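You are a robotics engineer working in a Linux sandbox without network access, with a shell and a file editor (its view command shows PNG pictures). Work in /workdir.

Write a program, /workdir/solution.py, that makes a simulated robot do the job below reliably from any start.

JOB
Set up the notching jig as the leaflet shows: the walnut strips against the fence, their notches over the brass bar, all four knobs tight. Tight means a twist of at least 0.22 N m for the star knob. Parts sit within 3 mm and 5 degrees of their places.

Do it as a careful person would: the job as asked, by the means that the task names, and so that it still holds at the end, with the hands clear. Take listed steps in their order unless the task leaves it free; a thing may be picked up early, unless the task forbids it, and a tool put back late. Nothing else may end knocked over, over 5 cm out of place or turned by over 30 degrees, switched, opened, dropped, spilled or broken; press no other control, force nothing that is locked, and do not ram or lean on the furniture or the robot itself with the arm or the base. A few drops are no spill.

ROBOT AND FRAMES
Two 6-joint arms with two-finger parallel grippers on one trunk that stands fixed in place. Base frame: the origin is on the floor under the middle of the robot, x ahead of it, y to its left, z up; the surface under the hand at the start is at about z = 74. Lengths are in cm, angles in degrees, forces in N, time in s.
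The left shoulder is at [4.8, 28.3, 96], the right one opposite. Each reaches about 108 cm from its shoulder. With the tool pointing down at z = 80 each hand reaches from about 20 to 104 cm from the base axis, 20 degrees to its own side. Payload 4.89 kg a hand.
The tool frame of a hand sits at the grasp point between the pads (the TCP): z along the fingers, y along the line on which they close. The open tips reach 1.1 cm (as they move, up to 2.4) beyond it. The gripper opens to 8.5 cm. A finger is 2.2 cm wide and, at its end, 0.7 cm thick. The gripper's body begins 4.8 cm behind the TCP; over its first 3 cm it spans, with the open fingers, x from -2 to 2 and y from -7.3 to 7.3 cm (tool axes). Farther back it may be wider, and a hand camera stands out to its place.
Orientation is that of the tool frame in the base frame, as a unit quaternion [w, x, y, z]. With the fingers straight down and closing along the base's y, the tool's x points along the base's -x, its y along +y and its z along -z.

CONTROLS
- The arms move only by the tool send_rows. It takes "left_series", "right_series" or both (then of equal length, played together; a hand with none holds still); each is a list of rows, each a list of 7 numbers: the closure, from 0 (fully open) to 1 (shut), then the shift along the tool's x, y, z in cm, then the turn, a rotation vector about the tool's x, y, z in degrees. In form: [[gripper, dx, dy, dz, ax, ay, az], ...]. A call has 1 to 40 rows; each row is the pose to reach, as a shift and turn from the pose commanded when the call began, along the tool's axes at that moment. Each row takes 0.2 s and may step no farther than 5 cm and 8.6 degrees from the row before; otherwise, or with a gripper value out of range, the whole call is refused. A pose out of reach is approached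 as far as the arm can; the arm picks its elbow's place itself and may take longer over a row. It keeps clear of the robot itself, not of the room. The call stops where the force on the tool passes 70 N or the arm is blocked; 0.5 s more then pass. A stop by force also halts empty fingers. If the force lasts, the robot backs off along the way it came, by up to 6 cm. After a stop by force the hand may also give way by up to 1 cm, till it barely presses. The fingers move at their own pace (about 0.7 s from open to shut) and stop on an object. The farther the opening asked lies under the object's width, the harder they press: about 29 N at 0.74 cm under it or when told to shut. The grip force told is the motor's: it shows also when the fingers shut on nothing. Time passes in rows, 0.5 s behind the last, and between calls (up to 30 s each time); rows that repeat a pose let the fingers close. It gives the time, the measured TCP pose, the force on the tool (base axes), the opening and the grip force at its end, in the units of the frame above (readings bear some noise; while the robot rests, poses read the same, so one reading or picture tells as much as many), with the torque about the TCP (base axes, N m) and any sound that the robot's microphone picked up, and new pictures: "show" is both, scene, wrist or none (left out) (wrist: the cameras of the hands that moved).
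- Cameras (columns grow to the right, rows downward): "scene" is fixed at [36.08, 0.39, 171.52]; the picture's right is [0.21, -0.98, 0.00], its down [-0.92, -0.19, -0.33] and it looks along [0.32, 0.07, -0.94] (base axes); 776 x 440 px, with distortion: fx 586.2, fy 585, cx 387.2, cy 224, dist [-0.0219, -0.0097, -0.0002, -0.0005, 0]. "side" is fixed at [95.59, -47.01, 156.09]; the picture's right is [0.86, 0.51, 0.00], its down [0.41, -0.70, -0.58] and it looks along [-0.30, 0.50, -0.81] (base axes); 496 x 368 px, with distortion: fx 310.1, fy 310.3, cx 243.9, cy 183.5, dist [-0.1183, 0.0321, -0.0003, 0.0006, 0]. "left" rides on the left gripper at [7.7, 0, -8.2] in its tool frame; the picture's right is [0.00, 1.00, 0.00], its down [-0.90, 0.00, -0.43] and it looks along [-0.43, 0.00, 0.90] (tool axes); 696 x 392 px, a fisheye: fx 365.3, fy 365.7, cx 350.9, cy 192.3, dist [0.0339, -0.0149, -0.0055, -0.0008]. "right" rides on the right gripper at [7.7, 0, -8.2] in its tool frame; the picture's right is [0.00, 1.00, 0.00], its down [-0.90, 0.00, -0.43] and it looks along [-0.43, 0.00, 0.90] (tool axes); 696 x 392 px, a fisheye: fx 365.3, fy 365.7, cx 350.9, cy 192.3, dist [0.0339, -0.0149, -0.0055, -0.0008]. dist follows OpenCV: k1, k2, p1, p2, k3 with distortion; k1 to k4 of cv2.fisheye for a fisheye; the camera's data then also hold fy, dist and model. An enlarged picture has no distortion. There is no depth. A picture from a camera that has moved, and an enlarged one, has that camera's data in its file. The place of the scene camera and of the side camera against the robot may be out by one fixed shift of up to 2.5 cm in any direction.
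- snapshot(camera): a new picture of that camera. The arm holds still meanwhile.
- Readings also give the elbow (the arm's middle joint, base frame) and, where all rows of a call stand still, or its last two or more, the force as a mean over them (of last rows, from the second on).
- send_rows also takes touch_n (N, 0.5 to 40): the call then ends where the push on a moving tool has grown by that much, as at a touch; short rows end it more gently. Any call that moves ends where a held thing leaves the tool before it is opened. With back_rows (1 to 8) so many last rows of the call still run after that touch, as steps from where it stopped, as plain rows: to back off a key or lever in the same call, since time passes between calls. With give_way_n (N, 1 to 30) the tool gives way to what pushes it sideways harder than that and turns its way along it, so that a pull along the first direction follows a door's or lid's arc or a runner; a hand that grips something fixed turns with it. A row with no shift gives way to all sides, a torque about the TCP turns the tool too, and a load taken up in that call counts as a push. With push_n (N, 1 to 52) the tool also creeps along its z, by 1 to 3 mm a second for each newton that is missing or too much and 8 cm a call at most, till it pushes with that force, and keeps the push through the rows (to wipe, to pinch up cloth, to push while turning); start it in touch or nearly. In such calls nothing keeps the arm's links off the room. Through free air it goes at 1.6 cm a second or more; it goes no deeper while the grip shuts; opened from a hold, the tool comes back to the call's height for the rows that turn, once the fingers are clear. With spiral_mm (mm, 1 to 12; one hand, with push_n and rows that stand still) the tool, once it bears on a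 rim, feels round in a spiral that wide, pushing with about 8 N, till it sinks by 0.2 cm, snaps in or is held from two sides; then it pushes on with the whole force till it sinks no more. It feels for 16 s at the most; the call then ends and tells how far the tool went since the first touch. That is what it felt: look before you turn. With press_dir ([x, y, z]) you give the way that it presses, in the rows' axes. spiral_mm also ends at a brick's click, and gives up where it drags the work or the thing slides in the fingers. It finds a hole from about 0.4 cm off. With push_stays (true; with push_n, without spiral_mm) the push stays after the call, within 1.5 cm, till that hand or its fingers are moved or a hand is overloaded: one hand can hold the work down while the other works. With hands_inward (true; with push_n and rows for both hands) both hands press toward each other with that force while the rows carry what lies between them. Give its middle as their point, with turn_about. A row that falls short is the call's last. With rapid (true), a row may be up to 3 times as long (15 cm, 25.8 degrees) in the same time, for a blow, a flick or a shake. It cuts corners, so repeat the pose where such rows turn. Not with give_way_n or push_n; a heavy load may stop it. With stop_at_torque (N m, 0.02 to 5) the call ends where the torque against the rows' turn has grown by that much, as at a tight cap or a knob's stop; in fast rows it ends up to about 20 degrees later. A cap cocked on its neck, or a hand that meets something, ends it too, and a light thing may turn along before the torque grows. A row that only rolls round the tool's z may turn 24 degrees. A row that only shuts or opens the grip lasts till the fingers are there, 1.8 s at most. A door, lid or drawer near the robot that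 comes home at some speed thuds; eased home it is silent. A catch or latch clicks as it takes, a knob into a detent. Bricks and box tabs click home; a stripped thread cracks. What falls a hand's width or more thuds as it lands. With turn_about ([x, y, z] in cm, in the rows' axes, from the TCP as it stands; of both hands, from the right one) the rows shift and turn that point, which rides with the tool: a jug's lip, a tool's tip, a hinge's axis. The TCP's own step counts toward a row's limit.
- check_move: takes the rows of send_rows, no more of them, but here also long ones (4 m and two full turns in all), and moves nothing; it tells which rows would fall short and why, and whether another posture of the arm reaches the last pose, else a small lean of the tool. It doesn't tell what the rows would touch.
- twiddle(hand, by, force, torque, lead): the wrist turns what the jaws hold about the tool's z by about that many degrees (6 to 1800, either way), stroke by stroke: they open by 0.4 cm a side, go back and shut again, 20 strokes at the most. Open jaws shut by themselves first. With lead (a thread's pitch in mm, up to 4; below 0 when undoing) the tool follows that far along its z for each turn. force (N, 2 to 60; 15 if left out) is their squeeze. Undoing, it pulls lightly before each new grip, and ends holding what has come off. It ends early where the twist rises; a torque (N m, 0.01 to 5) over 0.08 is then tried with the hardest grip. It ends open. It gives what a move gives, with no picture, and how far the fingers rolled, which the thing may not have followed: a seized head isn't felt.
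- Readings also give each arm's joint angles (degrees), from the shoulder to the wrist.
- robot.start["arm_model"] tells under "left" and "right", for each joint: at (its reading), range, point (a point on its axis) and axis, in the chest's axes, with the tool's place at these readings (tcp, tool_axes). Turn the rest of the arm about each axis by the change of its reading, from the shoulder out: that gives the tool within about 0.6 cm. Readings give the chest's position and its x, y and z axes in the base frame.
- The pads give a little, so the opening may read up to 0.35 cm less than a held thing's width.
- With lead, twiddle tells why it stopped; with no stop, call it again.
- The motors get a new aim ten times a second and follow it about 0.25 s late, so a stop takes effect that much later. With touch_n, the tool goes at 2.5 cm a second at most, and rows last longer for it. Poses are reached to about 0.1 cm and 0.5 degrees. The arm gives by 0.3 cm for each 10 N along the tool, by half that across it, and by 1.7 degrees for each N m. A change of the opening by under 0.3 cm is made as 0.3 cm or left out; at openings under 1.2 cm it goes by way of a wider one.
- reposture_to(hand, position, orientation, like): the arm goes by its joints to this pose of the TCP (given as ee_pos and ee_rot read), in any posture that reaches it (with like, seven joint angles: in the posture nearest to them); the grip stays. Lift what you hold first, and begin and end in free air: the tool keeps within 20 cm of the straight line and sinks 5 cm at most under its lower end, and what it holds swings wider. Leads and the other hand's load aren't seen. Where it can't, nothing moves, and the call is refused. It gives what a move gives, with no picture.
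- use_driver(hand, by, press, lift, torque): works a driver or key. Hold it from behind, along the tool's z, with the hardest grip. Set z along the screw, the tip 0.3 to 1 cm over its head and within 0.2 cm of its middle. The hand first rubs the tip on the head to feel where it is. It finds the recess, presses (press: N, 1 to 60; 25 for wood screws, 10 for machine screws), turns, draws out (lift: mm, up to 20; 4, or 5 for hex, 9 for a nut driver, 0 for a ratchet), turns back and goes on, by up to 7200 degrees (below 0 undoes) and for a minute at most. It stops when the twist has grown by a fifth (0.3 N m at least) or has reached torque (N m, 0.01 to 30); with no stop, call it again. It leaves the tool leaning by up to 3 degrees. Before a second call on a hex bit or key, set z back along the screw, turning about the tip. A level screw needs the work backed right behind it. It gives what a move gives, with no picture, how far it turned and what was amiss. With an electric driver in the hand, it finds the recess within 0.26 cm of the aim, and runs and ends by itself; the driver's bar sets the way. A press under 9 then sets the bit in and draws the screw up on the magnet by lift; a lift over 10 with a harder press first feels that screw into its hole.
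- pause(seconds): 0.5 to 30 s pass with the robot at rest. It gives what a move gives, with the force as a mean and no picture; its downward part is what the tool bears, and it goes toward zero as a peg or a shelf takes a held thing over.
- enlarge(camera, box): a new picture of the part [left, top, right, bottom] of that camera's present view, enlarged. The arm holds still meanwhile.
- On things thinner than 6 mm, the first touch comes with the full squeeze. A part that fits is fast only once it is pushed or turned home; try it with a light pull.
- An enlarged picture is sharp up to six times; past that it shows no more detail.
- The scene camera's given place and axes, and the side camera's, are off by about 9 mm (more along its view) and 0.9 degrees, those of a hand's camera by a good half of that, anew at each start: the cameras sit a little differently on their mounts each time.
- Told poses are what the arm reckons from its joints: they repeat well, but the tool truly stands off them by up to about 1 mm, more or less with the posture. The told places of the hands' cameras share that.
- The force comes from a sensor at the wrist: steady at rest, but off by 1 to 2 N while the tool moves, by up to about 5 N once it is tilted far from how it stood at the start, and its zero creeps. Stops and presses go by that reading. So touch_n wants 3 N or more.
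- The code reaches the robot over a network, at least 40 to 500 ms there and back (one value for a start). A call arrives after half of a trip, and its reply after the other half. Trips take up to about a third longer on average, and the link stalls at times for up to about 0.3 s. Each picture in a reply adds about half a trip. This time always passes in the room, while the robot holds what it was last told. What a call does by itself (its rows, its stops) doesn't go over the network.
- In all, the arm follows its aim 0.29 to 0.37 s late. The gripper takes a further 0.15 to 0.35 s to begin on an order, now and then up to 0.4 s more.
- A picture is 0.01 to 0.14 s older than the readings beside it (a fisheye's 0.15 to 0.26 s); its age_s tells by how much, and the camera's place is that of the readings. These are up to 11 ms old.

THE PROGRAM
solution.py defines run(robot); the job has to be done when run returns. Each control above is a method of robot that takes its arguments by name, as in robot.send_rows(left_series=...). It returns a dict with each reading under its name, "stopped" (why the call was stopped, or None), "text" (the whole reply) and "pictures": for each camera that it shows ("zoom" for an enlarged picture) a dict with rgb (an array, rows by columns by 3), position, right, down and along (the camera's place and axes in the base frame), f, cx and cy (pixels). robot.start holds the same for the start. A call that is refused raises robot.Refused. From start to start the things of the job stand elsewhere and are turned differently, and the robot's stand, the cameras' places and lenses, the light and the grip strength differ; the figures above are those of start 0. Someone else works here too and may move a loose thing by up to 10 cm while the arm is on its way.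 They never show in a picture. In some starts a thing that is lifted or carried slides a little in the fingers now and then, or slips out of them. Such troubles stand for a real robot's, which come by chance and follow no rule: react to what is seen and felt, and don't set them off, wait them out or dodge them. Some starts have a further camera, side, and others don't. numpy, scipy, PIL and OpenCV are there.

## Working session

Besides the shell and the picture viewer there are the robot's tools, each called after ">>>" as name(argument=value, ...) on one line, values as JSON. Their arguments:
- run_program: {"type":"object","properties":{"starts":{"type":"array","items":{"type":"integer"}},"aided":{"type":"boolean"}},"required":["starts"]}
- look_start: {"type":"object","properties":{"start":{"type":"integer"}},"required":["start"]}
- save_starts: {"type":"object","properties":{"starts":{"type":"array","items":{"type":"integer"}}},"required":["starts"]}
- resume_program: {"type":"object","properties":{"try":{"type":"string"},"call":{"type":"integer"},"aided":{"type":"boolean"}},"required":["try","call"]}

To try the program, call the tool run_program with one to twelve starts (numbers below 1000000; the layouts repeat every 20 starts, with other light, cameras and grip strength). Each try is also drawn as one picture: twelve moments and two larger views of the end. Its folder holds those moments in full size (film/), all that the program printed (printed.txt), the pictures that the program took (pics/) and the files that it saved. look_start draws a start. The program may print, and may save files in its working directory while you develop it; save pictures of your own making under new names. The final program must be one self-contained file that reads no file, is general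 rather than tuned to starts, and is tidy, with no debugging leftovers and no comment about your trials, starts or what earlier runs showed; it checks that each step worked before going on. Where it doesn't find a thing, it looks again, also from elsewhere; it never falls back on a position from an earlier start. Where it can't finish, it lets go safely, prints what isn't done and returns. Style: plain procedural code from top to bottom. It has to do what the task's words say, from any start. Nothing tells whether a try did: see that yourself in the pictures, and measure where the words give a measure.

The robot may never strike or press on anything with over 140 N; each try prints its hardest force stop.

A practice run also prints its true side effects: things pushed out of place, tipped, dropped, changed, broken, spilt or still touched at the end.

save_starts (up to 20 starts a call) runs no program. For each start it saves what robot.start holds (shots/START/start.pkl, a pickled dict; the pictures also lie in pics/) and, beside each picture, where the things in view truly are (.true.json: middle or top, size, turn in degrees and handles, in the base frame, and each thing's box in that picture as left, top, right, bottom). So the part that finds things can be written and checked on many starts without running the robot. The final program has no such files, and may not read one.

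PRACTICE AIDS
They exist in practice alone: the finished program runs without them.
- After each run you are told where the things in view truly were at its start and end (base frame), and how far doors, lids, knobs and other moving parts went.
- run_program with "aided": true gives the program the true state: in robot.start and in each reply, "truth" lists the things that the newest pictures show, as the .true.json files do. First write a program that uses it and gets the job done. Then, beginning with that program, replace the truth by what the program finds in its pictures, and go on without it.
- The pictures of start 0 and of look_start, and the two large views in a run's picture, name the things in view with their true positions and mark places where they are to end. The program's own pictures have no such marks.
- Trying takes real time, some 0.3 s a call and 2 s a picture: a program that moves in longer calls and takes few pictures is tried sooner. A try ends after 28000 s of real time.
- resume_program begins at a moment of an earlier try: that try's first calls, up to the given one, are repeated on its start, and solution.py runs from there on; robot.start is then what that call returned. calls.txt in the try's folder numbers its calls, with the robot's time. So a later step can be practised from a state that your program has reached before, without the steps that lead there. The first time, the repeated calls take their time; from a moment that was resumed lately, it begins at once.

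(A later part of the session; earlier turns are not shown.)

>>> run_program(starts=[0,1,3], aided=true)

```text
start 0: the program ran to its end; ended at 250 s after 139 calls; force stops 0; side effects: none; picture: runs/013_start0/film.png
truly, at the start (base frame, cm): notching board middle [69.5, 2.9, 77.3], turned -90.0 degrees; pine fence middle [54.9, 3.2, 75.6], turned -93.0 degrees; brass index bar middle [48.7, 25.8, 74.8], turned 139.0 degrees; walnut strip middle [69.5, 34.2, 75.7], turned 0.0 degrees; walnut strip middle [69.5, 30.6, 75.7], turned 0.0 degrees; walnut strip middle [69.5, 27.0, 75.7], turned 0.0 degrees; walnut strip middle [69.5, 23.4, 75.7], turned 0.0 degrees; hold-down arm middle [61.8, -24.4, 75.6], turned -147.0 degrees; hold-down arm middle [47.9, -10.2, 74.8], turned 14.0 degrees; star knob middle [83.5, -22.6, 75.2], turned -47.0 degrees; star knob middle [71.6, -22.5, 75.2], turned -89.0 degrees; star knob middle [77.0, -16.4, 75.2], turned 82.0 degrees; star knob middle [85.7, -30.7, 75.2], turned 58.0 degrees
truly, at the end (base frame, cm): notching board middle [49.0, 3.2, 78.7], turned -93.0 degrees; pine fence middle [54.6, 3.0, 79.0], turned -93.0 degrees; brass index bar middle [48.7, 25.8, 74.8], turned 139.0 degrees; walnut strip middle [69.5, 34.2, 75.7], turned 0.0 degrees; walnut strip middle [69.5, 30.6, 75.7], turned 0.0 degrees; walnut strip middle [69.5, 27.0, 75.7], turned 0.0 degrees; walnut strip middle [69.5, 23.4, 75.7], turned 0.0 degrees; hold-down arm middle [61.8, -24.4, 75.6], turned -147.0 degrees; hold-down arm middle [47.7, -10.6, 74.8], turned 14.0 degrees; star knob middle [83.5, -22.6, 75.2], turned -47.0 degrees; star knob middle [71.6, -22.5, 75.2], turned -89.0 degrees; star knob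 middle [77.0, -16.4, 75.2], turned 82.0 degrees; star knob middle [85.7, -30.7, 75.2], turned 58.0 degrees; corner peg middle [75.2, -53.0, 76.2], turned -90.0 degrees; corner peg middle [70.7, -53.0, 76.2], turned -90.0 degrees; corner peg middle [66.2, -53.0, 76.2], turned -90.0 degrees
F[-0.6  0.2 -0.6] T[-0.06, -0.06, -0.02] g8.47/0.1 
  #108 201.7 send r  p[ 49.9  -46.02 103.85] y0.1 l0.2 F[-0.1  0.  -0.2] T[-0.04, 0.02, 0.01] g8.47/0.1 
  #109 204.1 send l  p[69.98 28.85 98.11] y-0.0 l10.0 F[-0.2  1.  -0.3] T[-0.17, 0.0, 0.02] g8.51/0.1 
  #111 206.9 send l  p[49.88 29.05 98.11] y0.1 l10.0 F[0.3 1.  0.2] T[-0.15, 0.03, 0.01] g8.51/0.0 
  #113 209.1 send l  p[ 50.07  45.97 104.09] y-0.0 l0.1 F[0.5 0.2 0.1] T[-0.04, 0.05, 0.01] g8.51/0.0 
  #114 212.8 send r  p[53.99  2.99 98.39] y-0.0 l10.1 F[-0.3 -0.5 -0.4] T[0.06, -0.01, -0.02] g8.47/0.0 
  #116 215.7 send r  p[ 57.6  -23.13  98.16] y-0.0 l10.1 F[-0.5  0.6  0.1] T[-0.1, -0.04, 0.02] g8.47/0.1 
  #118 218.4 send r  p[ 79.7  -25.19  98.28] y-0.0 l10.1 F[ 0.   0.2 -0.2] T[-0.05, 0.02, 0.0] g8.47/0.1 
seen fence []
  #120 222.4 send r  p[ 49.97 -45.93 104.02] y-0.0 l0.2 F[-0.3  0.3  0.3] T[-0.04, -0.02, -0.02] g8.47/0.0 
  #121 225.1 send l  p[78.14 32.74 97.78] y-0.0 l0.1 F[-0.1  0.1  0.2] T[-0.04, -0.03, 0.01] g8.51/0.1 
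  #123 227.7 send l  p[60.01 41.06 98.11] y-0.0 l10.1 F[-0.2  0.6  0.2] T[-0.08, -0.04, 0.01] g8.51/0.0 
  #125 230.6 send l  p[45.85 17.02 98.21] y0.0 l9.8 F[ 0.1  0.  -0.2] T[-0.01, 0.02, -0.02] g8.51/0.0 
  #127 233.4 send l  p[ 50.05  46.02 103.99] y0.0 l0.3 F[-0.5 -0.6  0. ] T[0.07, -0.1, -0.01] g8.51/0.0 
  #128 237.3 send r  p[69.9   2.84 98.41] y-0.0 l9.9 F[-0.4  0.1  0.3] T[-0.04, -0.05, -0.01] g8.47/0.1 
  #130 240.2 send r  p[ 45.78 -11.    98.22] y-0.0 l9.6 F[-0.3  0.4  0.1] T[-0.06, -0.04, 0.0] g8.47/0.1 
  #132 243.2 send r  p[ 49.58 -34.98  98.29] y0.0 l10.1 F[-0.4  0.6 -0.1] T[-0.08, -0.04, 0.01] g8.47/0.1 
  #134 246.8 send r  p[ 69.59 -35.14  98.13] y0.0 l10.1 F[-0.5  0.   0. ] T[0.0, -0.05, 0.0] g8.47/0.1 
  #136 249.2 send r  p[ 83.86 -29.26  97.96] y0.1 l0.3 F[-0.7 -0.3  0.4] T[0.05, -0.09, 0.0] g8.47/0.0 
seen fence []
Trouble: no loose fence is to be seen.
   TRUE notching boa [49.0, 3.2, 78.7] -93.0 5
   TRUE pine fence [54.6, 3.0, 79.0] -93.0 5
   TRUE brass index  [48.7, 25.8, 74.8] 139.0 
   TRUE walnut strip [69.5, 34.2, 75.7] 0.0 
   TRUE walnut strip [69.5, 30.6, 75.7] 0.0 
   TRUE walnut strip [69.5, 27.0, 75.7] 0.0 
   TRUE walnut strip [69.5, 23.4, 75.7] 0.0 
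   TRUE hold-down ar [61.8, -24.4, 75.6] -147.0 
   TRUE hold-down ar [47.7, -10.6, 74.8] 14.0 14
   TRUE star knob [83.5, -22.6, 75.2] -47.0 
   TRUE star knob [71.6, -22.5, 75.2] -89.0 
   TRUE star knob [77.0, -16.4, 75.2] 82.0 
   TRUE star knob [85.7, -30.7, 75.2] 58.0 
ABORT

start 1: the program ran to its end; ended at 708 s after 364 calls; force stops 0; side effects: notch knob1 is still touched; picture: runs/013_start1/film.png
truly, at the start (base frame, cm): notching board middle [65.5, 7.8, 77.3], turned -90.0 degrees; pine fence middle [50.5, 8.8, 75.6], turned -93.0 degrees; brass index bar middle [43.5, 23.1, 74.8], turned 155.0 degrees; walnut strip middle [64.5, 39.2, 75.7], turned 0.0 degrees; walnut strip middle [64.5, 35.6, 75.7], turned 0.0 degrees; walnut strip middle [64.5, 32.0, 75.7], turned 0.0 degrees; walnut strip middle [64.5, 28.4, 75.7], turned 0.0 degrees; hold-down arm middle [48.7, -11.5, 74.8], turned -76.0 degrees; hold-down arm middle [50.6, -20.9, 74.8], turned -95.0 degrees; star knob middle [64.0, -14.6, 75.2], turned -99.0 degrees; star knob middle [71.6, -25.5, 75.2], turned -60.0 degrees; star knob middle [76.0, -13.7, 75.2], turned -15.0 degrees; star knob middle [89.7, -17.1, 75.2], turned 173.0 degrees; leaflet middle [88.2, 19.0, 87.3], turned -88.0 degrees
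truly, at the end (base frame, cm): notching board middle [65.3, 7.8, 77.3], turned -90.0 degrees; pine fence middle [70.9, 7.8, 77.6], turned -90.0 degrees; brass index bar middle [43.5, 23.1, 74.8], turned 155.0 degrees; walnut strip middle [64.5, 39.2, 75.7], turned 0.0 degrees; walnut strip middle [64.5, 35.6, 75.7], turned 0.0 degrees; walnut strip middle [64.5, 32.0, 75.7], turned 0.0 degrees; walnut strip middle [64.5, 28.4, 75.7], turned 0.0 degrees; hold-down arm middle [48.7, -11.5, 74.8], turned -76.0 degrees; hold-down arm middle [50.6, -20.9, 74.8], turned -95.0 degrees; star knob middle [70.9, 19.0, 80.4], turned -62.0 degrees; star knob middle [70.8, -3.5, 82.8], turned -129.0 degrees; star knob middle [70.9, -3.4, 80.4], turned -91.0 degrees; star knob middle [89.7, -17.1, 75.2], turned 173.0 degrees; leaflet middle [88.2, 19.0, 87.3], turned -88.0 degrees
4 -0.    0.03] y0.02 t[ 0.01 -0.06]  ERR[ 0.13 -0.02 -0.1 ] -0
  #350 696.0 send r  p[70.9  -3.41 84.99] y20.8 l0.6 F[-0.8 -0.3 10.1] T[-0.04, -0.06, 0.0] g3.44/38.1 
  #351 697.2 send r {'touch_n': 4} p[70.9  -3.4  84.99] y20.7 l0.5 F[-1.1  0.6  1.1] T[-0.05, -0.17, 0.01] g3.44/37.5 stopped in row 3 (right hand): TOUCH'
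lowered #351  [0.09 0.03 2.28] y-0.09 t[-0.06 -0.17] q=0.00   
  #352 698.6 send r  p[70.9  -3.41 84.99] y20.7 l0.5 F[-1.4  0.2  2.4] T[-0.04, -0.17, 0.0] g3.44/37.6 
hover #353 board [65.36  7.72 76.01] y-0.00 t[0. 0.] q=0.98 d=[-0.   -0.02 -0.  ] y0.02 t[0. 0.]  ERR[ 0.06 -0.08  0.01] -0
held #354 knob [70.98 -3.43 83.89] y20.51 t[ 0.01 -0.07] q=0.93 d=[-0.05 -0.   -0.01] y0.05 t[0.07 0.1 ]  ERR[ 0.18 -0.03 -0.11] -0
  #355 700.3 send r  p[70.87 -3.41 84.99] y20.7 l0.6 F[-0.4 -0.1  9.9] T[-0.05, -0.08, -0.01] g3.44/37.4 
  #356 701.6 send r {'touch_n': 4} p[70.88 -3.41 84.99] y20.8 l0.4 F[-0.9  0.3  1.2] T[-0.01, -0.14, 0.01] g3.44/38.1 stopped in row 3 (right hand): TOUCH'
lowered #356  [0.02 0.04 2.27] y0.06 t[0.05 0.15] q=0.00   
  #357 703.0 send r  p[70.8  -3.42 84.98] y20.8 l0.4 F[0.5 0.  2.1] T[-0.01, -0.09, 0.0] g3.44/37.8 
hover #358 board [65.36  7.7  76.01] y0.00 t[0. 0.] q=0.98 d=[ 0.   -0.02 -0.  ] y0.01 t[0. 0.]  ERR[ 0.06 -0.1   0.01] 0
held #359 knob [70.9  -3.49 83.89] y20.54 t[0.03 0.07] q=0.95 d=[ 0.01 -0.05  0.02] y-0.08 t[-0.    0.03]  ERR[ 0.2   0.01 -0.11] -0
  #360 704.6 send r  p[70.82 -3.42 84.97] y20.8 l0.5 F[-4.5  0.8 10.7] T[-0.1, 0.03, -0.03] g3.44/37.6 
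  #361 705.8 send r {'touch_n': 4} p[70.82 -3.42 84.98] y20.8 l0.4 F[-0.6  0.3  0.7] T[-0.01, -0.12, 0.01] g3.44/37.8 stopped in row 3 (right hand): TOUCH'
lowered #361  [-0.03  0.03  2.28] y-0.03 t[0.05 0.18] q=0.00   
  #362 707.2 send r  p[70.82 -3.42 84.98] y20.8 l0.4 F[-0.8  0.1  2. ] T[-0.05, -0.08, 0.01] g3.44/38.0 
Trouble: the knob does not go into its place.
   TRUE notching boa [65.3, 7.8, 77.3] -90.0 
   TRUE pine fence [70.9, 7.8, 77.6] -90.0 
   TRUE brass index  [43.5, 23.1, 74.8] 155.0 
   TRUE walnut strip [64.5, 39.2, 75.7] 0.0 
   TRUE walnut strip [64.5, 35.6, 75.7] 0.0 
   TRUE walnut strip [64.5, 32.0, 75.7] 0.0 
   TRUE walnut strip [64.5, 28.4, 75.7] 0.0 
   TRUE hold-down ar [48.7, -11.5, 74.8] -76.0 14
   TRUE hold-down ar [50.6, -20.9, 74.8] -95.0 14
   TRUE star knob [70.9, 19.0, 80.4] -62.0 
   TRUE star knob [70.8, -3.5, 82.8] -129.0 
   TRUE star knob [70.9, -3.4, 80.4] -91.0 
   TRUE star knob [89.7, -17.1, 75.2] 173.0 
ABORT

start 3: the program ran to its end; ended at 403 s after 252 calls; force stops 0; side effects: notch knob2 is still touched; picture: runs/013_start3/film.png
truly, at the start (base frame, cm): notching board middle [75.5, -12.2, 77.3], turned -90.0 degrees; pine fence middle [58.3, -11.9, 75.6], turned -73.0 degrees; brass index bar middle [57.5, 13.3, 75.5], turned 0.0 degrees; walnut strip middle [78.7, 21.8, 75.0], turned 0.0 degrees; walnut strip middle [74.5, 15.6, 75.7], turned 0.0 degrees; walnut strip middle [74.5, 12.0, 75.7], turned 0.0 degrees; walnut strip middle [74.5, 8.4, 75.7], turned 0.0 degrees; hold-down arm middle [62.7, -34.8, 74.8], turned -123.0 degrees; hold-down arm middle [53.5, -39.5, 74.8], turned 1.0 degrees; star knob middle [74.9, -34.9, 75.2], turned -78.0 degrees; star knob middle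 [75.2, -44.7, 75.2], turned -93.0 degrees; star knob middle [81.7, -33.4, 75.2], turned -101.0 degrees; star knob middle [86.7, -42.6, 75.2], turned 10.0 degrees
truly, at the end (base frame, cm): notching board middle [75.5, -12.2, 77.3], turned -90.0 degrees; pine fence middle [81.1, -12.2, 77.6], turned 90.0 degrees; brass index bar middle [57.5, 13.3, 75.5], turned 0.0 degrees; walnut strip middle [78.7, 21.8, 75.0], turned 0.0 degrees; walnut strip middle [74.5, 15.6, 75.7], turned 0.0 degrees; walnut strip middle [74.5, 12.0, 75.7], turned 0.0 degrees; walnut strip middle [74.5, 8.4, 75.7], turned 0.0 degrees; hold-down arm middle [62.7, -34.8, 74.8], turned -123.0 degrees; hold-down arm middle [53.5, -39.5, 74.8], turned 1.0 degrees; star knob middle [81.1, -1.0, 80.4], turned -79.0 degrees; star knob middle [75.2, -44.7, 75.2], turned -93.0 degrees; star knob middle [81.0, -1.1, 82.8], turned -70.0 degrees; star knob middle [86.7, -42.6, 75.2], turned 10.0 degrees; leaflet middle [96.8, -17.1, 87.3], turned -95.0 degrees
6 t[-0.04  0.02]  ERR[-0.03  0.04 -0.21] -0
  #238 392.4 send r  p[81.01 -1.12 84.76] y19.7 l1.1 F[-1.7 -0.9  9.6] T[-0.03, 0.06, 0.01] g3.45/28.8 
  #239 393.5 send r {'touch_n': 4} p[81.01 -1.11 84.77] y19.7 l1.1 F[-0.3 -0.1  1.2] T[0.0, -0.06, 0.01] g3.45/28.9 stopped in row 3 (right hand): TOUCH'
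lowered #239  [ 0.05 -0.01  2.29] y0.06 t[-0.1  -0.15] q=0.00   
  #240 394.9 send r  p[81.01 -1.12 84.77] y19.7 l1.1 F[-0.2 -0.1  2.1] T[0.0, -0.05, 0.02] g3.45/28.5 
hover #241 board [ 75.37 -12.25  75.92] y-0.08 t[-0.02 -0.  ] q=0.98 d=[-0.01  0.01 -0.  ] y-0.00 t[-0.  0.]  ERR[-0.13 -0.05 -0.08] -0
held #242 knob [81.05 -1.05 83.8 ] y19.69 t[ 0.02 -0.3 ] q=0.95 d=[ 0.01  0.01 -0.01] y-0.05 t[ 0.02 -0.14]  ERR[ 0.05  0.05 -0.2 ] -0
  #243 396.3 send r  p[81.   -1.1  84.76] y19.7 l1.0 F[ 1.9 -0.2  8.7] T[0.0, 0.03, 0.01] g3.45/28.4 
  #244 397.5 send r {'touch_n': 4} p[80.99 -1.12 84.76] y19.7 l1.0 F[0.2 0.2 0.7] T[-0.03, 0.01, 0.02] g3.45/28.7 stopped in row 3 (right hand): TOUCH'
lowered #244  [ 0.04 -0.01  2.27] y0.01 t[-0.06 -0.17] q=0.00   
  #245 398.9 send r  p[80.99 -1.11 84.76] y19.7 l0.6 F[-0.2  0.8  1.8] T[-0.07, 0.04, 0.01] g3.45/29.0 
hover #246 board [ 75.36 -12.25  75.92] y-0.07 t[-0.02 -0.  ] q=1.00 d=[-0.02  0.   -0.  ] y0.01 t[-0. -0.]  ERR[-0.14 -0.05 -0.08] -0
held #247 knob [81.   -1.05 83.8 ] y19.71 t[-0.02  0.31] q=0.95 d=[-0.02 -0.    0.01] y0.01 t[-0.02  0.03]  ERR[ 0.    0.05 -0.2 ] -0
  #248 400.3 send r  p[80.97 -1.12 84.76] y19.7 l1.0 F[-1.7  1.6  9.5] T[-0.03, 0.17, 0.0] g3.45/28.7 
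  #249 401.5 send r {'touch_n': 4} p[80.97 -1.12 84.76] y19.7 l1.0 F[ 0.5  0.2 -0.1] T[0.0, 0.02, 0.02] g3.45/28.6 stopped in row 3 (right hand): TOUCH'
lowered #249  [ 0.02 -0.01  2.29] y0.02 t[-0.08 -0.14] q=0.00   
  #250 402.8 send r  p[80.96 -1.12 84.76] y19.7 l1.0 F[0.2 0.  1.8] T[-0.02, 0.01, 0.02] g3.45/29.0 
Trouble: the knob does not go into its place.
   TRUE notching boa [75.5, -12.2, 77.3] -90.0 
   TRUE pine fence [81.1, -12.2, 77.6] 90.0 
   TRUE brass index  [57.5, 13.3, 75.5] 0.0 
   TRUE walnut strip [78.7, 21.8, 75.0] 0.0 
   TRUE walnut strip [74.5, 15.6, 75.7] 0.0 
   TRUE walnut strip [74.5, 12.0, 75.7] 0.0 
   TRUE walnut strip [74.5, 8.4, 75.7] 0.0 
   TRUE hold-down ar [62.7, -34.8, 74.8] -123.0 14
   TRUE hold-down ar [53.5, -39.5, 74.8] 1.0 14
   TRUE star knob [81.1, -1.0, 80.4] -79.0 
   TRUE star knob [75.2, -44.7, 75.2] -93.0 
   TRUE star knob [81.0, -1.1, 82.8] -70.0 
   TRUE star knob [86.7, -42.6, 75.2] 10.0 
ABORT
```

```bash
cd /workdir && sed -n '1,200p' runs/013_start0/printed.txt | grep -v "^   TRUE" | sed -n '17,84p' | cut -c1-210 | grep -v "l10\.\|l9\.[0-9]"
```

```text
  #29 48.9 send l  p[66.72 -9.03 87.68] y0.2 l5.2 F[ 0.3 -0.1  0.3] T[0.01, 0.04, 0.0] g8.51/0.0 
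  #31 52.7 send l  p[70.04  5.21 86.73] y-100.2 l5.4 F[ 0.  -0.2  0.1] T[0.02, -0.03, -0.03] g8.51/0.1 
calibrated #34 board [69.5   2.84 76.03] y0.03 t[0. 0.] q=0.99   ERR[-0.   -0.06  0.03] 0
  #39 66.8 send l  p[ 50.06  46.05 104.1 ] y0.0 l0.5 F[ 0.  -0.3  0.2] T[0.04, 0.0, -0.01] g8.51/0.1 
seen fence [(0.77, [55.0, 3.0])]
seen bar [(0.53, [49.0, 26.0]), (0.36, [91.0, 14.0]), (0.35, [57.0, 17.0]), (0.34, [54.0, -11.0]), (0.32, [81.0, 33.0]), (0.3, [58.0, 33.0])]
seen strip [(0.7, [69.0, 27.0]), (0.69, [69.0, 23.0]), (0.63, [69.0, 30.0]), (0.58, [69.0, 34.0]), (0.25, [53.0, 38.0]), (0.24, [42.0, 21.0])]
seen arm [(0.59, [62.0, -24.0]), (0.55, [48.0, -10.0]), (0.53, [79.0, 31.0]), (0.47, [59.0, 31.0]), (0.47, [79.0, 26.0]), (0.43, [58.0, 26.0])]
seen knob [(0.42, [77.0, -17.0]), (0.41, [72.0, -23.0]), (0.4, [83.0, -23.0]), (0.36, [86.0, -31.0]), (0.29, [51.0, -31.0]), (0.29, [90.0, 15.0])]
STEP 0 the fence after call 45 clock 80.6
seen fence [(0.77, [55.0, 3.0])]
  #48 90.4 send r  p[54.86  3.08 82.41] y86.1 l0.3 F[0.1 0.  0.2] T[-0.01, 0.04, 0.01] g5.64/0.0 
look #49 fence [54.95  3.05 77.24] y86.41 t[ 0.04 -0.06] q=0.77  [1. 1.] ERR[ 0.05 -0.15  0.04] -1
  #50 91.9 send r  p[54.97  3.02 80.05] y86.6 l0.1 F[-0.4 -0.5  0.9] T[0.05, -0.03, -0.01] g5.6/0.0 
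  #51 94.2 send r {'touch_n': 4} p[54.91  3.1  76.98] y86.6 l0.3 F[-0.1  0.3  0.6] T[-0.06, -0.01, 0.02] g5.6/0.0 
  #52 96.2 send r  p[54.88  3.09 77.  ] y86.6 l0.1 F[-1.3 -0.2  2.9] T[-0.25, 0.0, -0.13] g4.2/28.7 
  #53 97.5 send r  p[54.92  3.07 79.03] y86.6 l0.2 F[ 0.4  0.1 -2.3] T[-0.04, 0.07, -0.01] g4.2/28.1 
  #54 101.2 send r  p[75.13  2.8  84.07] y89.8 l0.2 F[-0.4  0.1 -1.3] T[-0.03, -0.05, 0.01] g4.2/28.6 
hover #55 board [69.51  2.83 76.03] y-0.08 t[-0. -0.] q=0.98 d=[ 0.01 -0.01 -0.  ] y-0.12 t[-0. -0.]  ERR[ 0.01 -0.07  0.03] -0
  #57 104.5 send l  p[78.13 23.81 91.89] y-0.0 l0.0 F[-0.5  0.2 -0.3] T[-0.05, -0.08, 0.0] g8.51/0.0 
  #59 107.3 send l  p[ 50.05  45.98 104.09] y-0.0 l0.3 F[ 0.9 -0.9  0. ] T[0.12, 0.09, 0.0] g8.51/0.1 
held #59 fence [75.14  2.73 84.3 ] y89.66 t[-0.08  0.07] q=0.97 d=[-0.04 -0.01 -0.01] y0.01 t[-0.04  0.05]  ERR[ 0.04 -0.17 -0.  ] -0
  #60 108.4 send r  p[75.1   2.87 84.08] y90.4 l0.5 F[ 0.2 -0.4 -2.2] T[0.05, 0.02, -0.01] g4.2/28.3 
  #61 111.3 send r {'touch_n': 10} p[75.06  2.92 81.79] y89.9 l0.1 F[0.5 0.  0.3] T[-0.02, -0.01, 0.01] g4.2/28.1 stopped in row 11 (right hand): TOUCH'
  #62 115.2 send r {'touch_n': 25.0} p[75.11  3.01 79.64] y90.0 l0.2 F[-1.2  1.1 17.1] T[-0.06, 0.02, 0.01] g4.16/27.5 
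lowered #62  [ 0.11 -0.03  0.68] y-0.09 t[-0.24  0.07] q=0.00   
  #63 117.2 send r  p[75.08  2.9  83.06] y89.8 l0.3 F[-0.1  0.  -2. ] T[-0.02, -0.01, -0.01] g4.16/27.2 
board #65 board [69.48  2.82 76.04] y-0.25 t[-0. -0.] q=0.98 d=[-0.03 -0.01  0.  ] y-0.16 t[-0. -0.]  ERR[-0.02 -0.08  0.04] -0
  #66 125.4 send r  p[75.1   2.77 84.13] y89.7 l0.5 F[ 0.2  0.4 -1.5] T[-0.08, 0.03, 0.01] g4.16/27.1 
  #68 128.7 send l  p[78.17 23.77 92.03] y-0.0 l0.0 F[-0.1  0.2 -0.4] T[-0.03, -0.03, 0.0] g8.51/0.0 
  #70 131.5 send l  p[ 49.92  46.04 104.  ] y-0.0 l0.3 F[-0.3 -0.1  0. ] T[0.02, -0.08, -0.02] g8.51/0.2 
held #70 fence [75.11  2.43 84.62] y88.93 t[-0.26 -7.18] q=0.38 d=[-0.26  0.01  0.21] y-0.57 t[ 0.23 -7.49]  ERR[ 0.01 -0.27 -1.78] -1
Trouble: it is not to be seen how the fence lies in the hand.
  #73 135.8 send r  p[54.86  3.06 79.08] y86.5 l0.3 F[ 0.3 -0.2 -1.1] T[0.01, 0.05, 0.01] g4.16/27.2 
  #74 138.0 send r {'touch_n': 4} p[54.88  3.05 76.76] y86.5 l0.3 F[ 0.3 -0.3 -0.9] T[0.04, 0.06, 0.0] g4.16/26.9 
  #75 139.7 send r  p[54.89  3.06 76.78] y86.5 l0.3 F[ 0.1 -0.1  0.6] T[0.0, 0.02, 0.0] g5.4/0.0 
  #76 141.4 send r  p[54.89  3.06 86.07] y86.5 l0.3 F[0.4 0.  0. ] T[-0.02, 0.07, 0.0] g5.4/0.0 
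seen fence [(1.0, [55.0, 3.0])]
  #79 149.5 send r  p[54.45  2.94 82.42] y87.7 l0.4 F[-0.1 -0.3  0.4] T[0.01, -0.01, 0.02] g5.6/0.0 
look #80 fence [54.57  2.88 77.22] y87.51 t[-0.09 -0.05] q=0.77  [1. 1.] ERR[-0.03 -0.12  0.02] -0
  #81 151.0 send r  p[54.57  2.88 80.09] y87.3 l0.4 F[ 0.1 -0.6  0.7] T[0.07, 0.03, 0.0] g5.6/0.1 
  #82 153.3 send r {'touch_n': 4} p[54.59  2.86 76.93] y87.7 l0.3 F[-0.1 -0.1  0.5] T[0.01, -0.01, 0.0] g5.6/0.0 
  #83 155.4 send r  p[54.57  2.86 76.92] y87.7 l0.3 F[-0.3  0.5  1. ] T[-0.28, 0.04, -0.02] g4.2/28.3 
  #84 156.6 send r  p[54.57  2.82 78.96] y87.7 l0.3 F[ 0.1 -0.1 -2.3] T[0.0, 0.01, -0.04] g4.2/28.8 
  #85 160.3 send r  p[75.12  2.83 83.97] y89.8 l0.0 F[-0.2  0.4 -1.5] T[-0.06, -0.02, 0.0] g4.2/29.4 
hover #86 board [69.47  2.84 76.04] y-0.30 t[-0.  0.] q=0.98 d=[-0.01  0.02  0.  ] y-0.05 t[-0.  0.]  ERR[-0.03 -0.06  0.04] -0
  #88 163.7 send l  p[78.16 23.78 92.06] y-0.0 l0.0 F[-0.2  0.1  0.2] T[-0.01, -0.05, -0.02] g8.51/0.1 
  #90 166.5 send l  p[ 49.95  45.94 103.98] y-0.0 l0.3 F[-0.1 -0.1 -0.4] T[0.03, -0.03, -0.01] g8.51/0.0 
held #90 fence [75.11  2.93 84.27] y89.49 t[0.05 0.13] q=1.00 d=[ 0.08  0.01 -0.  ] y-0.13 t[-0.1   0.25]  ERR[ 0.01 -0.07  0.07] -1
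  #91 167.6 send r  p[75.03  2.71 83.98] y89.8 l0.1 F[-0.4  0.2 -1.9] T[-0.06, -0.04, -0.01] g4.2/28.8 
  #92 170.8 send r {'touch_n': 10} p[75.12  2.76 81.24] y90.3 l0.1 F[-0.1 -0.1  1.4] T[-0.11, 0.01, -0.03] g4.2/28.7 stopped in row 13 (right hand): TOUCH'
  #93 174.3 send r {'touch_n': 25.0} p[75.14  2.8  79.64] y90.2 l0.5 F[-6.  -0.9 18.6] T[-0.03, 0.12, -0.01] g4.16/27.5 
lowered #93  [ 0.08 -0.05  0.72] y0.12 t[-0.19 -0.28] q=0.00   
  #94 176.4 send r  p[75.13  2.68 82.94] y89.7 l0.6 F[ -0.1  -0.3 -10.2] T[0.0, -0.43, -0.01] g4.16/27.6 
board #96 board [68.63  8.36 76.04] y-175.90 t[-0.  0.] q=0.57 d=[-0.87  5.51  0.  ] y-175.60 t[-0.  0.]  ERR[ -0.97   0.06 -17.26] -86
board #98 board [76.   12.16 76.04] y-179.77 t[-0. -0.] q=0.49 d=[6.48 9.36 0.  ] y-179.46 t[-0.  0.]  ERR[  8.3    3.86 -28.06] -90
```

```bash
cd /workdir && for s in 1 3; do grep -v "^   TRUE\|^  #" runs/013_start$s/printed.txt | cut -c1-190 | head -32; done
```

```text
calibrated #17 board [65.54  7.74 76.07] y-0.06 t[0. 0.] q=0.98   ERR[ 0.04 -0.06  0.07] -0
calibrated #34 board [65.56  7.75 76.02] y0.09 t[0. 0.] q=0.97   ERR[ 0.06 -0.05  0.02] 0
seen fence [(0.75, [50.0, 9.0])]
seen bar [(0.57, [43.0, 23.0]), (0.45, [76.0, 38.0]), (0.4, [73.0, 20.0]), (0.39, [84.0, 30.0]), (0.32, [82.0, 26.0]), (0.31, [53.0, 38.0])]
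seen strip [(0.72, [65.0, 28.0]), (0.72, [65.0, 32.0]), (0.65, [65.0, 39.0]), (0.62, [65.0, 36.0])]
seen arm [(0.74, [49.0, -11.0]), (0.73, [50.0, -21.0]), (0.55, [74.0, 36.0]), (0.47, [54.0, 36.0]), (0.45, [74.0, 31.0]), (0.43, [53.0, 32.0])]
seen knob [(0.42, [64.0, -15.0]), (0.42, [76.0, -14.0]), (0.41, [90.0, -17.0]), (0.38, [72.0, -26.0]), (0.3, [84.0, 31.0]), (0.3, [80.0, 27.0])]
STEP 0 the fence after call 45 clock 83.3
seen fence [(0.75, [50.0, 9.0])]
look #49 fence [50.55  8.67 77.2 ] y87.07 t[-0.08 -0.13] q=0.77  [1. 1.] ERR[ 0.05 -0.13  0.  ] 0
hover #55 board [65.55  7.75 76.02] y0.01 t[-0.  0.] q=1.00 d=[-0.01  0.    0.  ] y-0.08 t[-0.  0.]  ERR[ 0.05 -0.05  0.02] 0
held #59 fence [71.21  7.74 84.21] y89.72 t[0.17 0.23] q=0.98 d=[ 0.08 -0.03  0.01] y-0.18 t[0.26 0.03]  ERR[ 0.01 -0.06 -0.09] -0
lowered #62  [0.06 0.01 2.75] y0.04 t[-0.4  -0.18] q=0.00   
board #65 board [65.57  7.77 76.02] y0.00 t[-0. -0.] q=1.00 d=[ 0.03  0.02 -0.  ] y-0.00 t[ 0. -0.]  ERR[ 0.07 -0.03  0.02] 0
held #70 fence [71.29  7.75 84.37] y90.27 t[-0.17  0.11] q=1.00 d=[-0.04 -0.01  0.05] y0.22 t[-0.01  0.21]  ERR[ 0.09 -0.05  0.07] 0
lowered #73  [-0.02  0.05  2.78] y-0.22 t[-0.25  0.03] q=0.00   
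hover #75 board [65.55  7.76 76.02] y-0.06 t[-0.  0.] q=1.00 d=[-0.02 -0.02  0.  ] y-0.06 t[-0.  0.]  ERR[ 0.05 -0.04  0.02] -0
held #79 fence [71.15  7.8  84.28] y90.26 t[-0.36  0.05] q=0.99 d=[0.03 0.01 0.01] y-0.00 t[-0.11  0.01]  ERR[ 0.05  0.   -0.02] 0
lowered #82  [ 0.05 -0.03  2.8 ] y0.24 t[-0.2  -0.28] q=0.00   
hover #84 board [65.56  7.77 76.02] y-0.08 t[-0.  0.] q=1.00 d=[ 0.01  0.01 -0.  ] y-0.03 t[-0. -0.]  ERR[ 0.06 -0.03  0.02] -0
held #88 fence [71.15  7.84 84.26] y89.73 t[-0.16  0.06] q=0.99 d=[0.04 0.03 0.  ] y0.03 t[-0.05  0.26]  ERR[ 0.05 -0.06 -0.04] -0
lowered #91  [0.07 0.02 2.77] y-0.19 t[-0.16 -0.1 ] q=0.00   
hover #93 board [65.54  7.75 76.02] y-0.11 t[-0.  0.] q=0.97 d=[-0.02 -0.01  0.  ] y-0.03 t[-0.  0.]  ERR[ 0.04 -0.05  0.02] -0
held #97 fence [71.21  7.85 84.3 ] y89.78 t[0.38 0.1 ] q=0.99 d=[ 0.03 -0.02  0.01] y-0.03 t[0.06 0.19]  ERR[ 0.11 -0.05 -0.  ] -0
lowered #100  [-0.05 -0.02  2.78] y0.38 t[-0.11  0.09] q=0.00   
hover #102 board [65.57  7.77 76.02] y-0.11 t[-0.  0.] q=1.00 d=[ 0.03  0.02 -0.  ] y0.00 t[ 0. -0.]  ERR[ 0.07 -0.03  0.02] -0
held #106 fence [71.18  7.7  84.27] y90.31 t[-0.03  0.13] q=0.99 d=[ 0.01 -0.05  0.  ] y0.04 t[0.08 0.04]  ERR[ 0.08 -0.1  -0.03] 0
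lowered #109  [-0.03 -0.12  3.61] y-0.07 t[-0.19 -0.19] q=0.00   
Trouble: the fence does not go into its place.
seen fence [(1.0, [51.0, 9.0])]
look #120 fence [50.56  8.68 77.2 ] y87.07 t[-0.18 -0.06] q=0.76  [1. 1.] ERR[ 0.06 -0.02 -0.  ] 0
hover #126 board [65.51  7.83 76.03] y-0.15 t[-0.  0.] q=0.93 d=[-0.06  0.06  0.  ] y-0.03 t[-0.  0.]  ERR[ 0.01 -0.07  0.03] -0
calibrated #17 board [ 75.51 -12.23  75.97] y-0.00 t[0. 0.] q=0.99   ERR[ 0.01 -0.03 -0.03] -0
calibrated #34 board [ 75.41 -12.23  75.93] y0.02 t[0. 0.] q=0.98   ERR[-0.09 -0.03 -0.07] 0
seen fence [(0.75, [58.0, -12.0])]
seen bar [(0.43, [64.0, -26.0]), (0.42, [86.0, 18.0]), (0.33, [90.0, -26.0]), (0.28, [86.0, 10.0]), (0.28, [55.0, 2.0]), (0.27, [88.0, -28.0])]
seen strip [(0.73, [74.0, 12.0]), (0.67, [74.0, 15.0]), (0.65, [74.0, 8.0]), (0.39, [78.0, 22.0])]
seen arm [(0.81, [53.0, -40.0]), (0.68, [62.0, -35.0]), (0.52, [84.0, 16.0]), (0.5, [84.0, 11.0]), (0.46, [64.0, 11.0]), (0.46, [64.0, 16.0])]
seen knob [(0.42, [75.0, -35.0]), (0.41, [81.0, -33.0]), (0.41, [75.0, -45.0]), (0.39, [87.0, -43.0]), (0.28, [92.0, -30.0]), (0.28, [56.0, -46.0])]
STEP 0 the fence after call 45 clock 81.1
seen fence [(0.75, [58.0, -12.0])]
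look #49 fence [ 58.19 -11.86  77.12] y107.49 t[-0.26  0.09] q=0.71  [1. 1.] ERR[-0.11  0.04 -0.08] 0
hover #55 board [ 75.36 -12.28  75.93] y0.06 t[0. 0.] q=0.98 d=[-0.05 -0.06  0.  ] y0.05 t[0. 0.]  ERR[-0.14 -0.08 -0.07] 0
held #59 fence [ 80.94 -12.27  84.29] y89.89 t[-0.56 -0.34] q=0.93 d=[-0.02 -0.03 -0.02] y-0.27 t[-0.63 -0.01]  ERR[-0.16 -0.07 -0.11] -0
lowered #61  [ 0.   -0.02  0.  ] y-0.01 t[-0.08 -0.17] q=0.00   
board #66 board [ 75.39 -12.21  75.93] y0.09 t[-0.  0.] q=1.00 d=[ 0.03  0.08 -0.  ] y0.02 t[-0.  0.]  ERR[-0.11 -0.01 -0.07] 0
check #66 fence [ 81.   -12.18  79.13] y90.35 t[-0.03  0.  ] q=0.99 d=[ 0.01 -0.01 -0.  ] y0.27 t[-0.03  0.  ] 1.0 ERR[-0.1   0.02 -0.07] 0
STEP 1 a knob on the fence after call 66 clock 126.5
seen knob [(0.42, [75.0, -35.0]), (0.41, [81.0, -33.0]), (0.41, [75.0, -45.0]), (0.39, [87.0, -43.0]), (0.28, [92.0, -30.0]), (0.28, [56.0, -46.0])]
look #70 knob [ 74.84 -34.89  76.22] y12.64 t[-0.02  0.12] q=0.82  [0.98 1.  ] ERR[-0.06  0.01 -0.18] 1
hover #76 board [ 75.38 -12.25  75.93] y0.07 t[-0.  0.] q=0.96 d=[-0.01 -0.04  0.  ] y-0.02 t[-0. -0.]  ERR[-0.12 -0.05 -0.07] 0
held #77 knob [80.98 -0.97 83.91] y19.49 t[ 0.4  -0.22] q=0.94 d=[0.09 0.01 0.03] y-0.10 t[0.01 0.07]  ERR[-0.02  0.03 -0.19] 0
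lowered #79  [0.05 0.02 1.22] y0.36 t[-0.07 -0.25] q=0.00   
board #82 board [ 75.41 -12.21  75.93] y0.05 t[-0.  0.] q=1.00 d=[0.03 0.03 0.  ] y-0.02 t[-0.  0.]  ERR[-0.09 -0.01 -0.07] 0
held #84 knob [81.03 -0.93 83.78] y19.51 t[ 0.09 -0.14] q=0.95 d=[-0.02  0.03 -0.03] y-0.10 t[0.05 0.13]  ERR[-0.07  0.07 -0.22] -0
lowered #86  [0.04 0.03 0.62] y-0.17 t[ 0.09 -0.14] q=0.00   
tight #110 knob [81.09 -0.99 81.44] y10.25 t[0.01 0.05] q=0.94 d=[ 0.1   0.01 -0.09] y-0.53 t[0.01 0.05]  ERR[-0.01  0.01 -0.16] -1
board #115 board [ 75.4  -12.24  75.93] y-0.04 t[-0.  0.] q=1.00 d=[-0.01 -0.02 -0.  ] y-0.09 t[-0. -0.]  ERR[-0.1  -0.04 -0.07] -0
check #115 knob [81.   -1.04 81.53] y10.17 t[-0.  0.] q=0.00 d=[0. 0. 0.] y-0.00 t[0. 0.] 1.0 ERR[-0.1  -0.04 -0.07] -1
The knob is not in its place yet.
seen knob [(1.0, [75.0, -35.0]), (0.41, [81.0, -33.0]), (0.41, [75.0, -45.0]), (0.39, [87.0, -43.0]), (0.28, [92.0, -30.0]), (0.28, [56.0, -46.0])]
look #119 knob [ 81.7  -33.4   76.27] y49.45 t[0.11 0.07] q=0.82  [0.98 1.  ] ERR[-0.   -0.   -0.13] 0
hover #125 board [ 75.38 -12.25  75.93] y-0.04 t[-0.  0.] q=0.96 d=[-0.01 -0.02 -0.  ] y-0.00 t[-0. -0.]  ERR[-0.12 -0.05 -0.07] -0
held #126 knob [81.   -0.97 83.78] y19.75 t[-0.11  0.15] q=0.97 d=[ 0.08  0.03 -0.08] y-0.17 t[0.14 0.24]  ERR[-0.    0.03 -0.22] -0
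```

```bash
cd /workdir && ls && wc -l src/*.py && cat src/a_base.py
```

```text
__pycache__
lib0.py
mk.sh
pics
runs
shots
solution.py
src
start0
tools
vis.py
  203 src/a_base.py
  273 src/b_see.py
  237 src/c_find.py
  374 src/d_work.py
   70 src/dev.py
   13 src/exp.py
 1170 total
"""Sets up the notching jig: fence, two knobs, brass bar, four strips, two hold-down arms, two knobs.

Lengths are in cm, angles in degrees. A pose is a pair (position, rotation matrix) in the base frame.
"""
import cv2
import numpy as np
from scipy.spatial.transform import Rotation

HANDS = ("left", "right")
OTHER = {"left": "right", "right": "left"}
SIDE = {"left": 1, "right": -1}
UP = np.array([0.0, 0.0, 1.0])
FINGERS_DOWN = np.diag([-1.0, 1.0, -1.0])
FULL_GAP = 8.5
SHOULDER = (4.8, 28.3)

# What the program has learnt so far: readings, camera corrections, where the board and the placed parts are.
S = {}


class Failed(Exception):
    """A step did not work."""


# ---------------------------------------------------------------- geometry

def turn(*vector):
    return cv2.Rodrigues(np.radians(np.array(vector, float).ravel()))[0]


def turn_z(angle):
    return turn(0, 0, angle)


def turn_vector(rotation):
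    return Rotation.from_matrix(rotation).as_rotvec(degrees=True)


def wrap(angle, period=360.0):
    return (angle + period / 2) % period - period / 2


def unit(vector):
    return vector / (np.linalg.norm(vector, axis=-1, keepdims=True) + 1e-12)


def chain(a, b):
    return a[0] + a[1] @ b[0], a[1] @ b[1]


def inverse(a):
    return -a[1].T @ a[0], a[1].T


def place_points(pose, points):
    return np.asarray(points, float) @ pose[1].T + pose[0]


def level(position, yaw=0.0):
    return np.array(position, float), turn_z(yaw)


def raised(pose, height):
    return pose[0] + height * UP, pose[1]


def heading(rotation):
    """The turn about the vertical, told by the y axis, which stays level in tools and parts."""
    return np.degrees(np.arctan2(-rotation[0, 1], rotation[1, 1]))


def lean(rotation):
    return np.degrees(np.arccos(np.clip(abs(rotation[2, 2]), 0, 1)))


def pointing_down(yaw, pitch=0.0):
    return turn_z(yaw) @ FINGERS_DOWN @ turn(0, pitch, 0)


def on_board(x, y, z, yaw=0.0):
    return chain(S["board"], level((x, y, z), yaw))


# ---------------------------------------------------------------- moving

def call(name, **arguments):
    reply = getattr(S["robot"], name)(**arguments)
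    S["now"].update({key: value for key, value in reply.items() if key.startswith(HANDS)})
    return reply


def tool(hand):
    w, x, y, z = S["now"][hand + "_ee_rot"]
    return np.array(S["now"][hand + "_ee_pos"]) + S["shift"][hand], Rotation.from_quat([x, y, z, w]).as_matrix()


def gap(hand):
    return S["now"][hand + "_finger_gap"]


def force(hand):
    return np.array(S["now"][hand + "_contact_force"], float)


def tip_depth(opening):
    """How far the finger tips reach beyond the TCP; they swing on an arc."""
    return np.sqrt(5.7 ** 2 - (opening / 2 - 0.55) ** 2) - 3.25


def wrist_middle(hand, position):
    """The tool's heading at which the wrist is in the middle of its range: straight away from the shoulder."""
    return np.degrees(np.arctan2(position[1] - SHOULDER[1] * SIDE[hand], position[0] - SHOULDER[0]))


def wrist_yaw(hand, pose):
    """The heading, counted so that it lies within the range that the wrist can turn through."""
    middle = wrist_middle(hand, pose[0])
    return middle + wrap(heading(pose[1]) - middle)


def rows_to(hand, start, goals, step):
    """Poses from start through the goals, in steps that one row may take."""
    poses = []
    for goal in goals:
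        yaw0, yaw1 = wrist_yaw(hand, start), wrist_yaw(hand, goal)
        rest = turn_z(-yaw0) @ start[1]
        tilt = turn_vector(rest.T @ turn_z(-yaw1) @ goal[1])
        count = int(max(np.linalg.norm(goal[0] - start[0]) / step, (abs(yaw1 - yaw0) + np.linalg.norm(tilt)) / 8)) + 1
        for share in np.arange(1, count + 1) / count:
            poses.append((start[0] + share * (goal[0] - start[0]),
                          turn_z(yaw0 + share * (yaw1 - yaw0)) @ rest @ turn(share * tilt)))
        start = goal
    return poses


def closure(hand, opening=None):
    if opening is not None:
        S["closure"][hand] = float(np.clip(1 - opening / FULL_GAP, 0, 1))
    return S["closure"][hand]


def send(hand, rows, **options):
    """Runs the rows; tells whether they ended at the touch or the twist that the options ask for."""
    why = call("send_rows", **{hand + "_series": rows}, **options)["stopped"]
    if why and not (options and "asked" in why):
        raise Failed("the %s hand was stopped: %s" % (hand, why))
    return bool(why)


def move(hand, *goals, opening=None, step=4.0, rest=0, **options):
    """Takes the tool through the goals in straight lines; tells whether a touch ended that."""
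    poses = rows_to(hand, tool(hand), goals or [tool(hand)], step)
    poses += [poses[-1]] * rest
    while poses:
        start, rows = inverse(tool(hand)), []
        while poses and len(rows) < 40:
            shift, rotation = chain(start, poses[0])
            if rows and np.linalg.norm(turn_vector(rotation)) > 168:
                break
            rows.append([closure(hand, opening), *map(float, shift), *map(float, turn_vector(rotation))])
            poses.pop(0)
        if send(hand, rows, **options):
            return True
        if poses:
            poses = rows_to(hand, tool(hand), poses[:1], step) + poses[1:]
    return False


def nudge(hand, shift, **options):
    position, rotation = tool(hand)
    return move(hand, (position + np.array(shift, float), rotation), **options)


def set_fingers(hand, opening):
    move(hand, opening=opening, rest=1)


def rolling(hand, angle, step=22, sink=0.0):
    """Rows that turn the tool about its own axis, clockwise as seen from above."""
    count = int(np.ceil(abs(angle) / step))
    return [[closure(hand), 0, 0, sink * k / count, 0, 0, angle * k / count] for k in range(1, count + 1)]


def travel(hand, goal, height, **options):
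    """Rises to the height, crosses over and comes down on the goal."""
    start = tool(hand)
    goals = [raised(start, height - start[0][2])] if start[0][2] < height - 0.5 else []
    if goal[0][2] < height - 0.5:
        goals.append(raised(goal, height - goal[0][2]))
    move(hand, *goals, goal, **options)


def park(hand):
    spot = np.array([50.0, 46.0 * SIDE[hand], S["table"] + 30])
    if np.linalg.norm(tool(hand)[0] - spot) > 2:
        travel(hand, (spot, pointing_down(0)), S["table"] + 16)


def hand_for(point):
    """The hand on the point's side of the board; the other one gets out of its way."""
    hand = "left" if point[1] > S["board"][0][1] + 5 else "right"
    park(OTHER[hand])
    return hand
```

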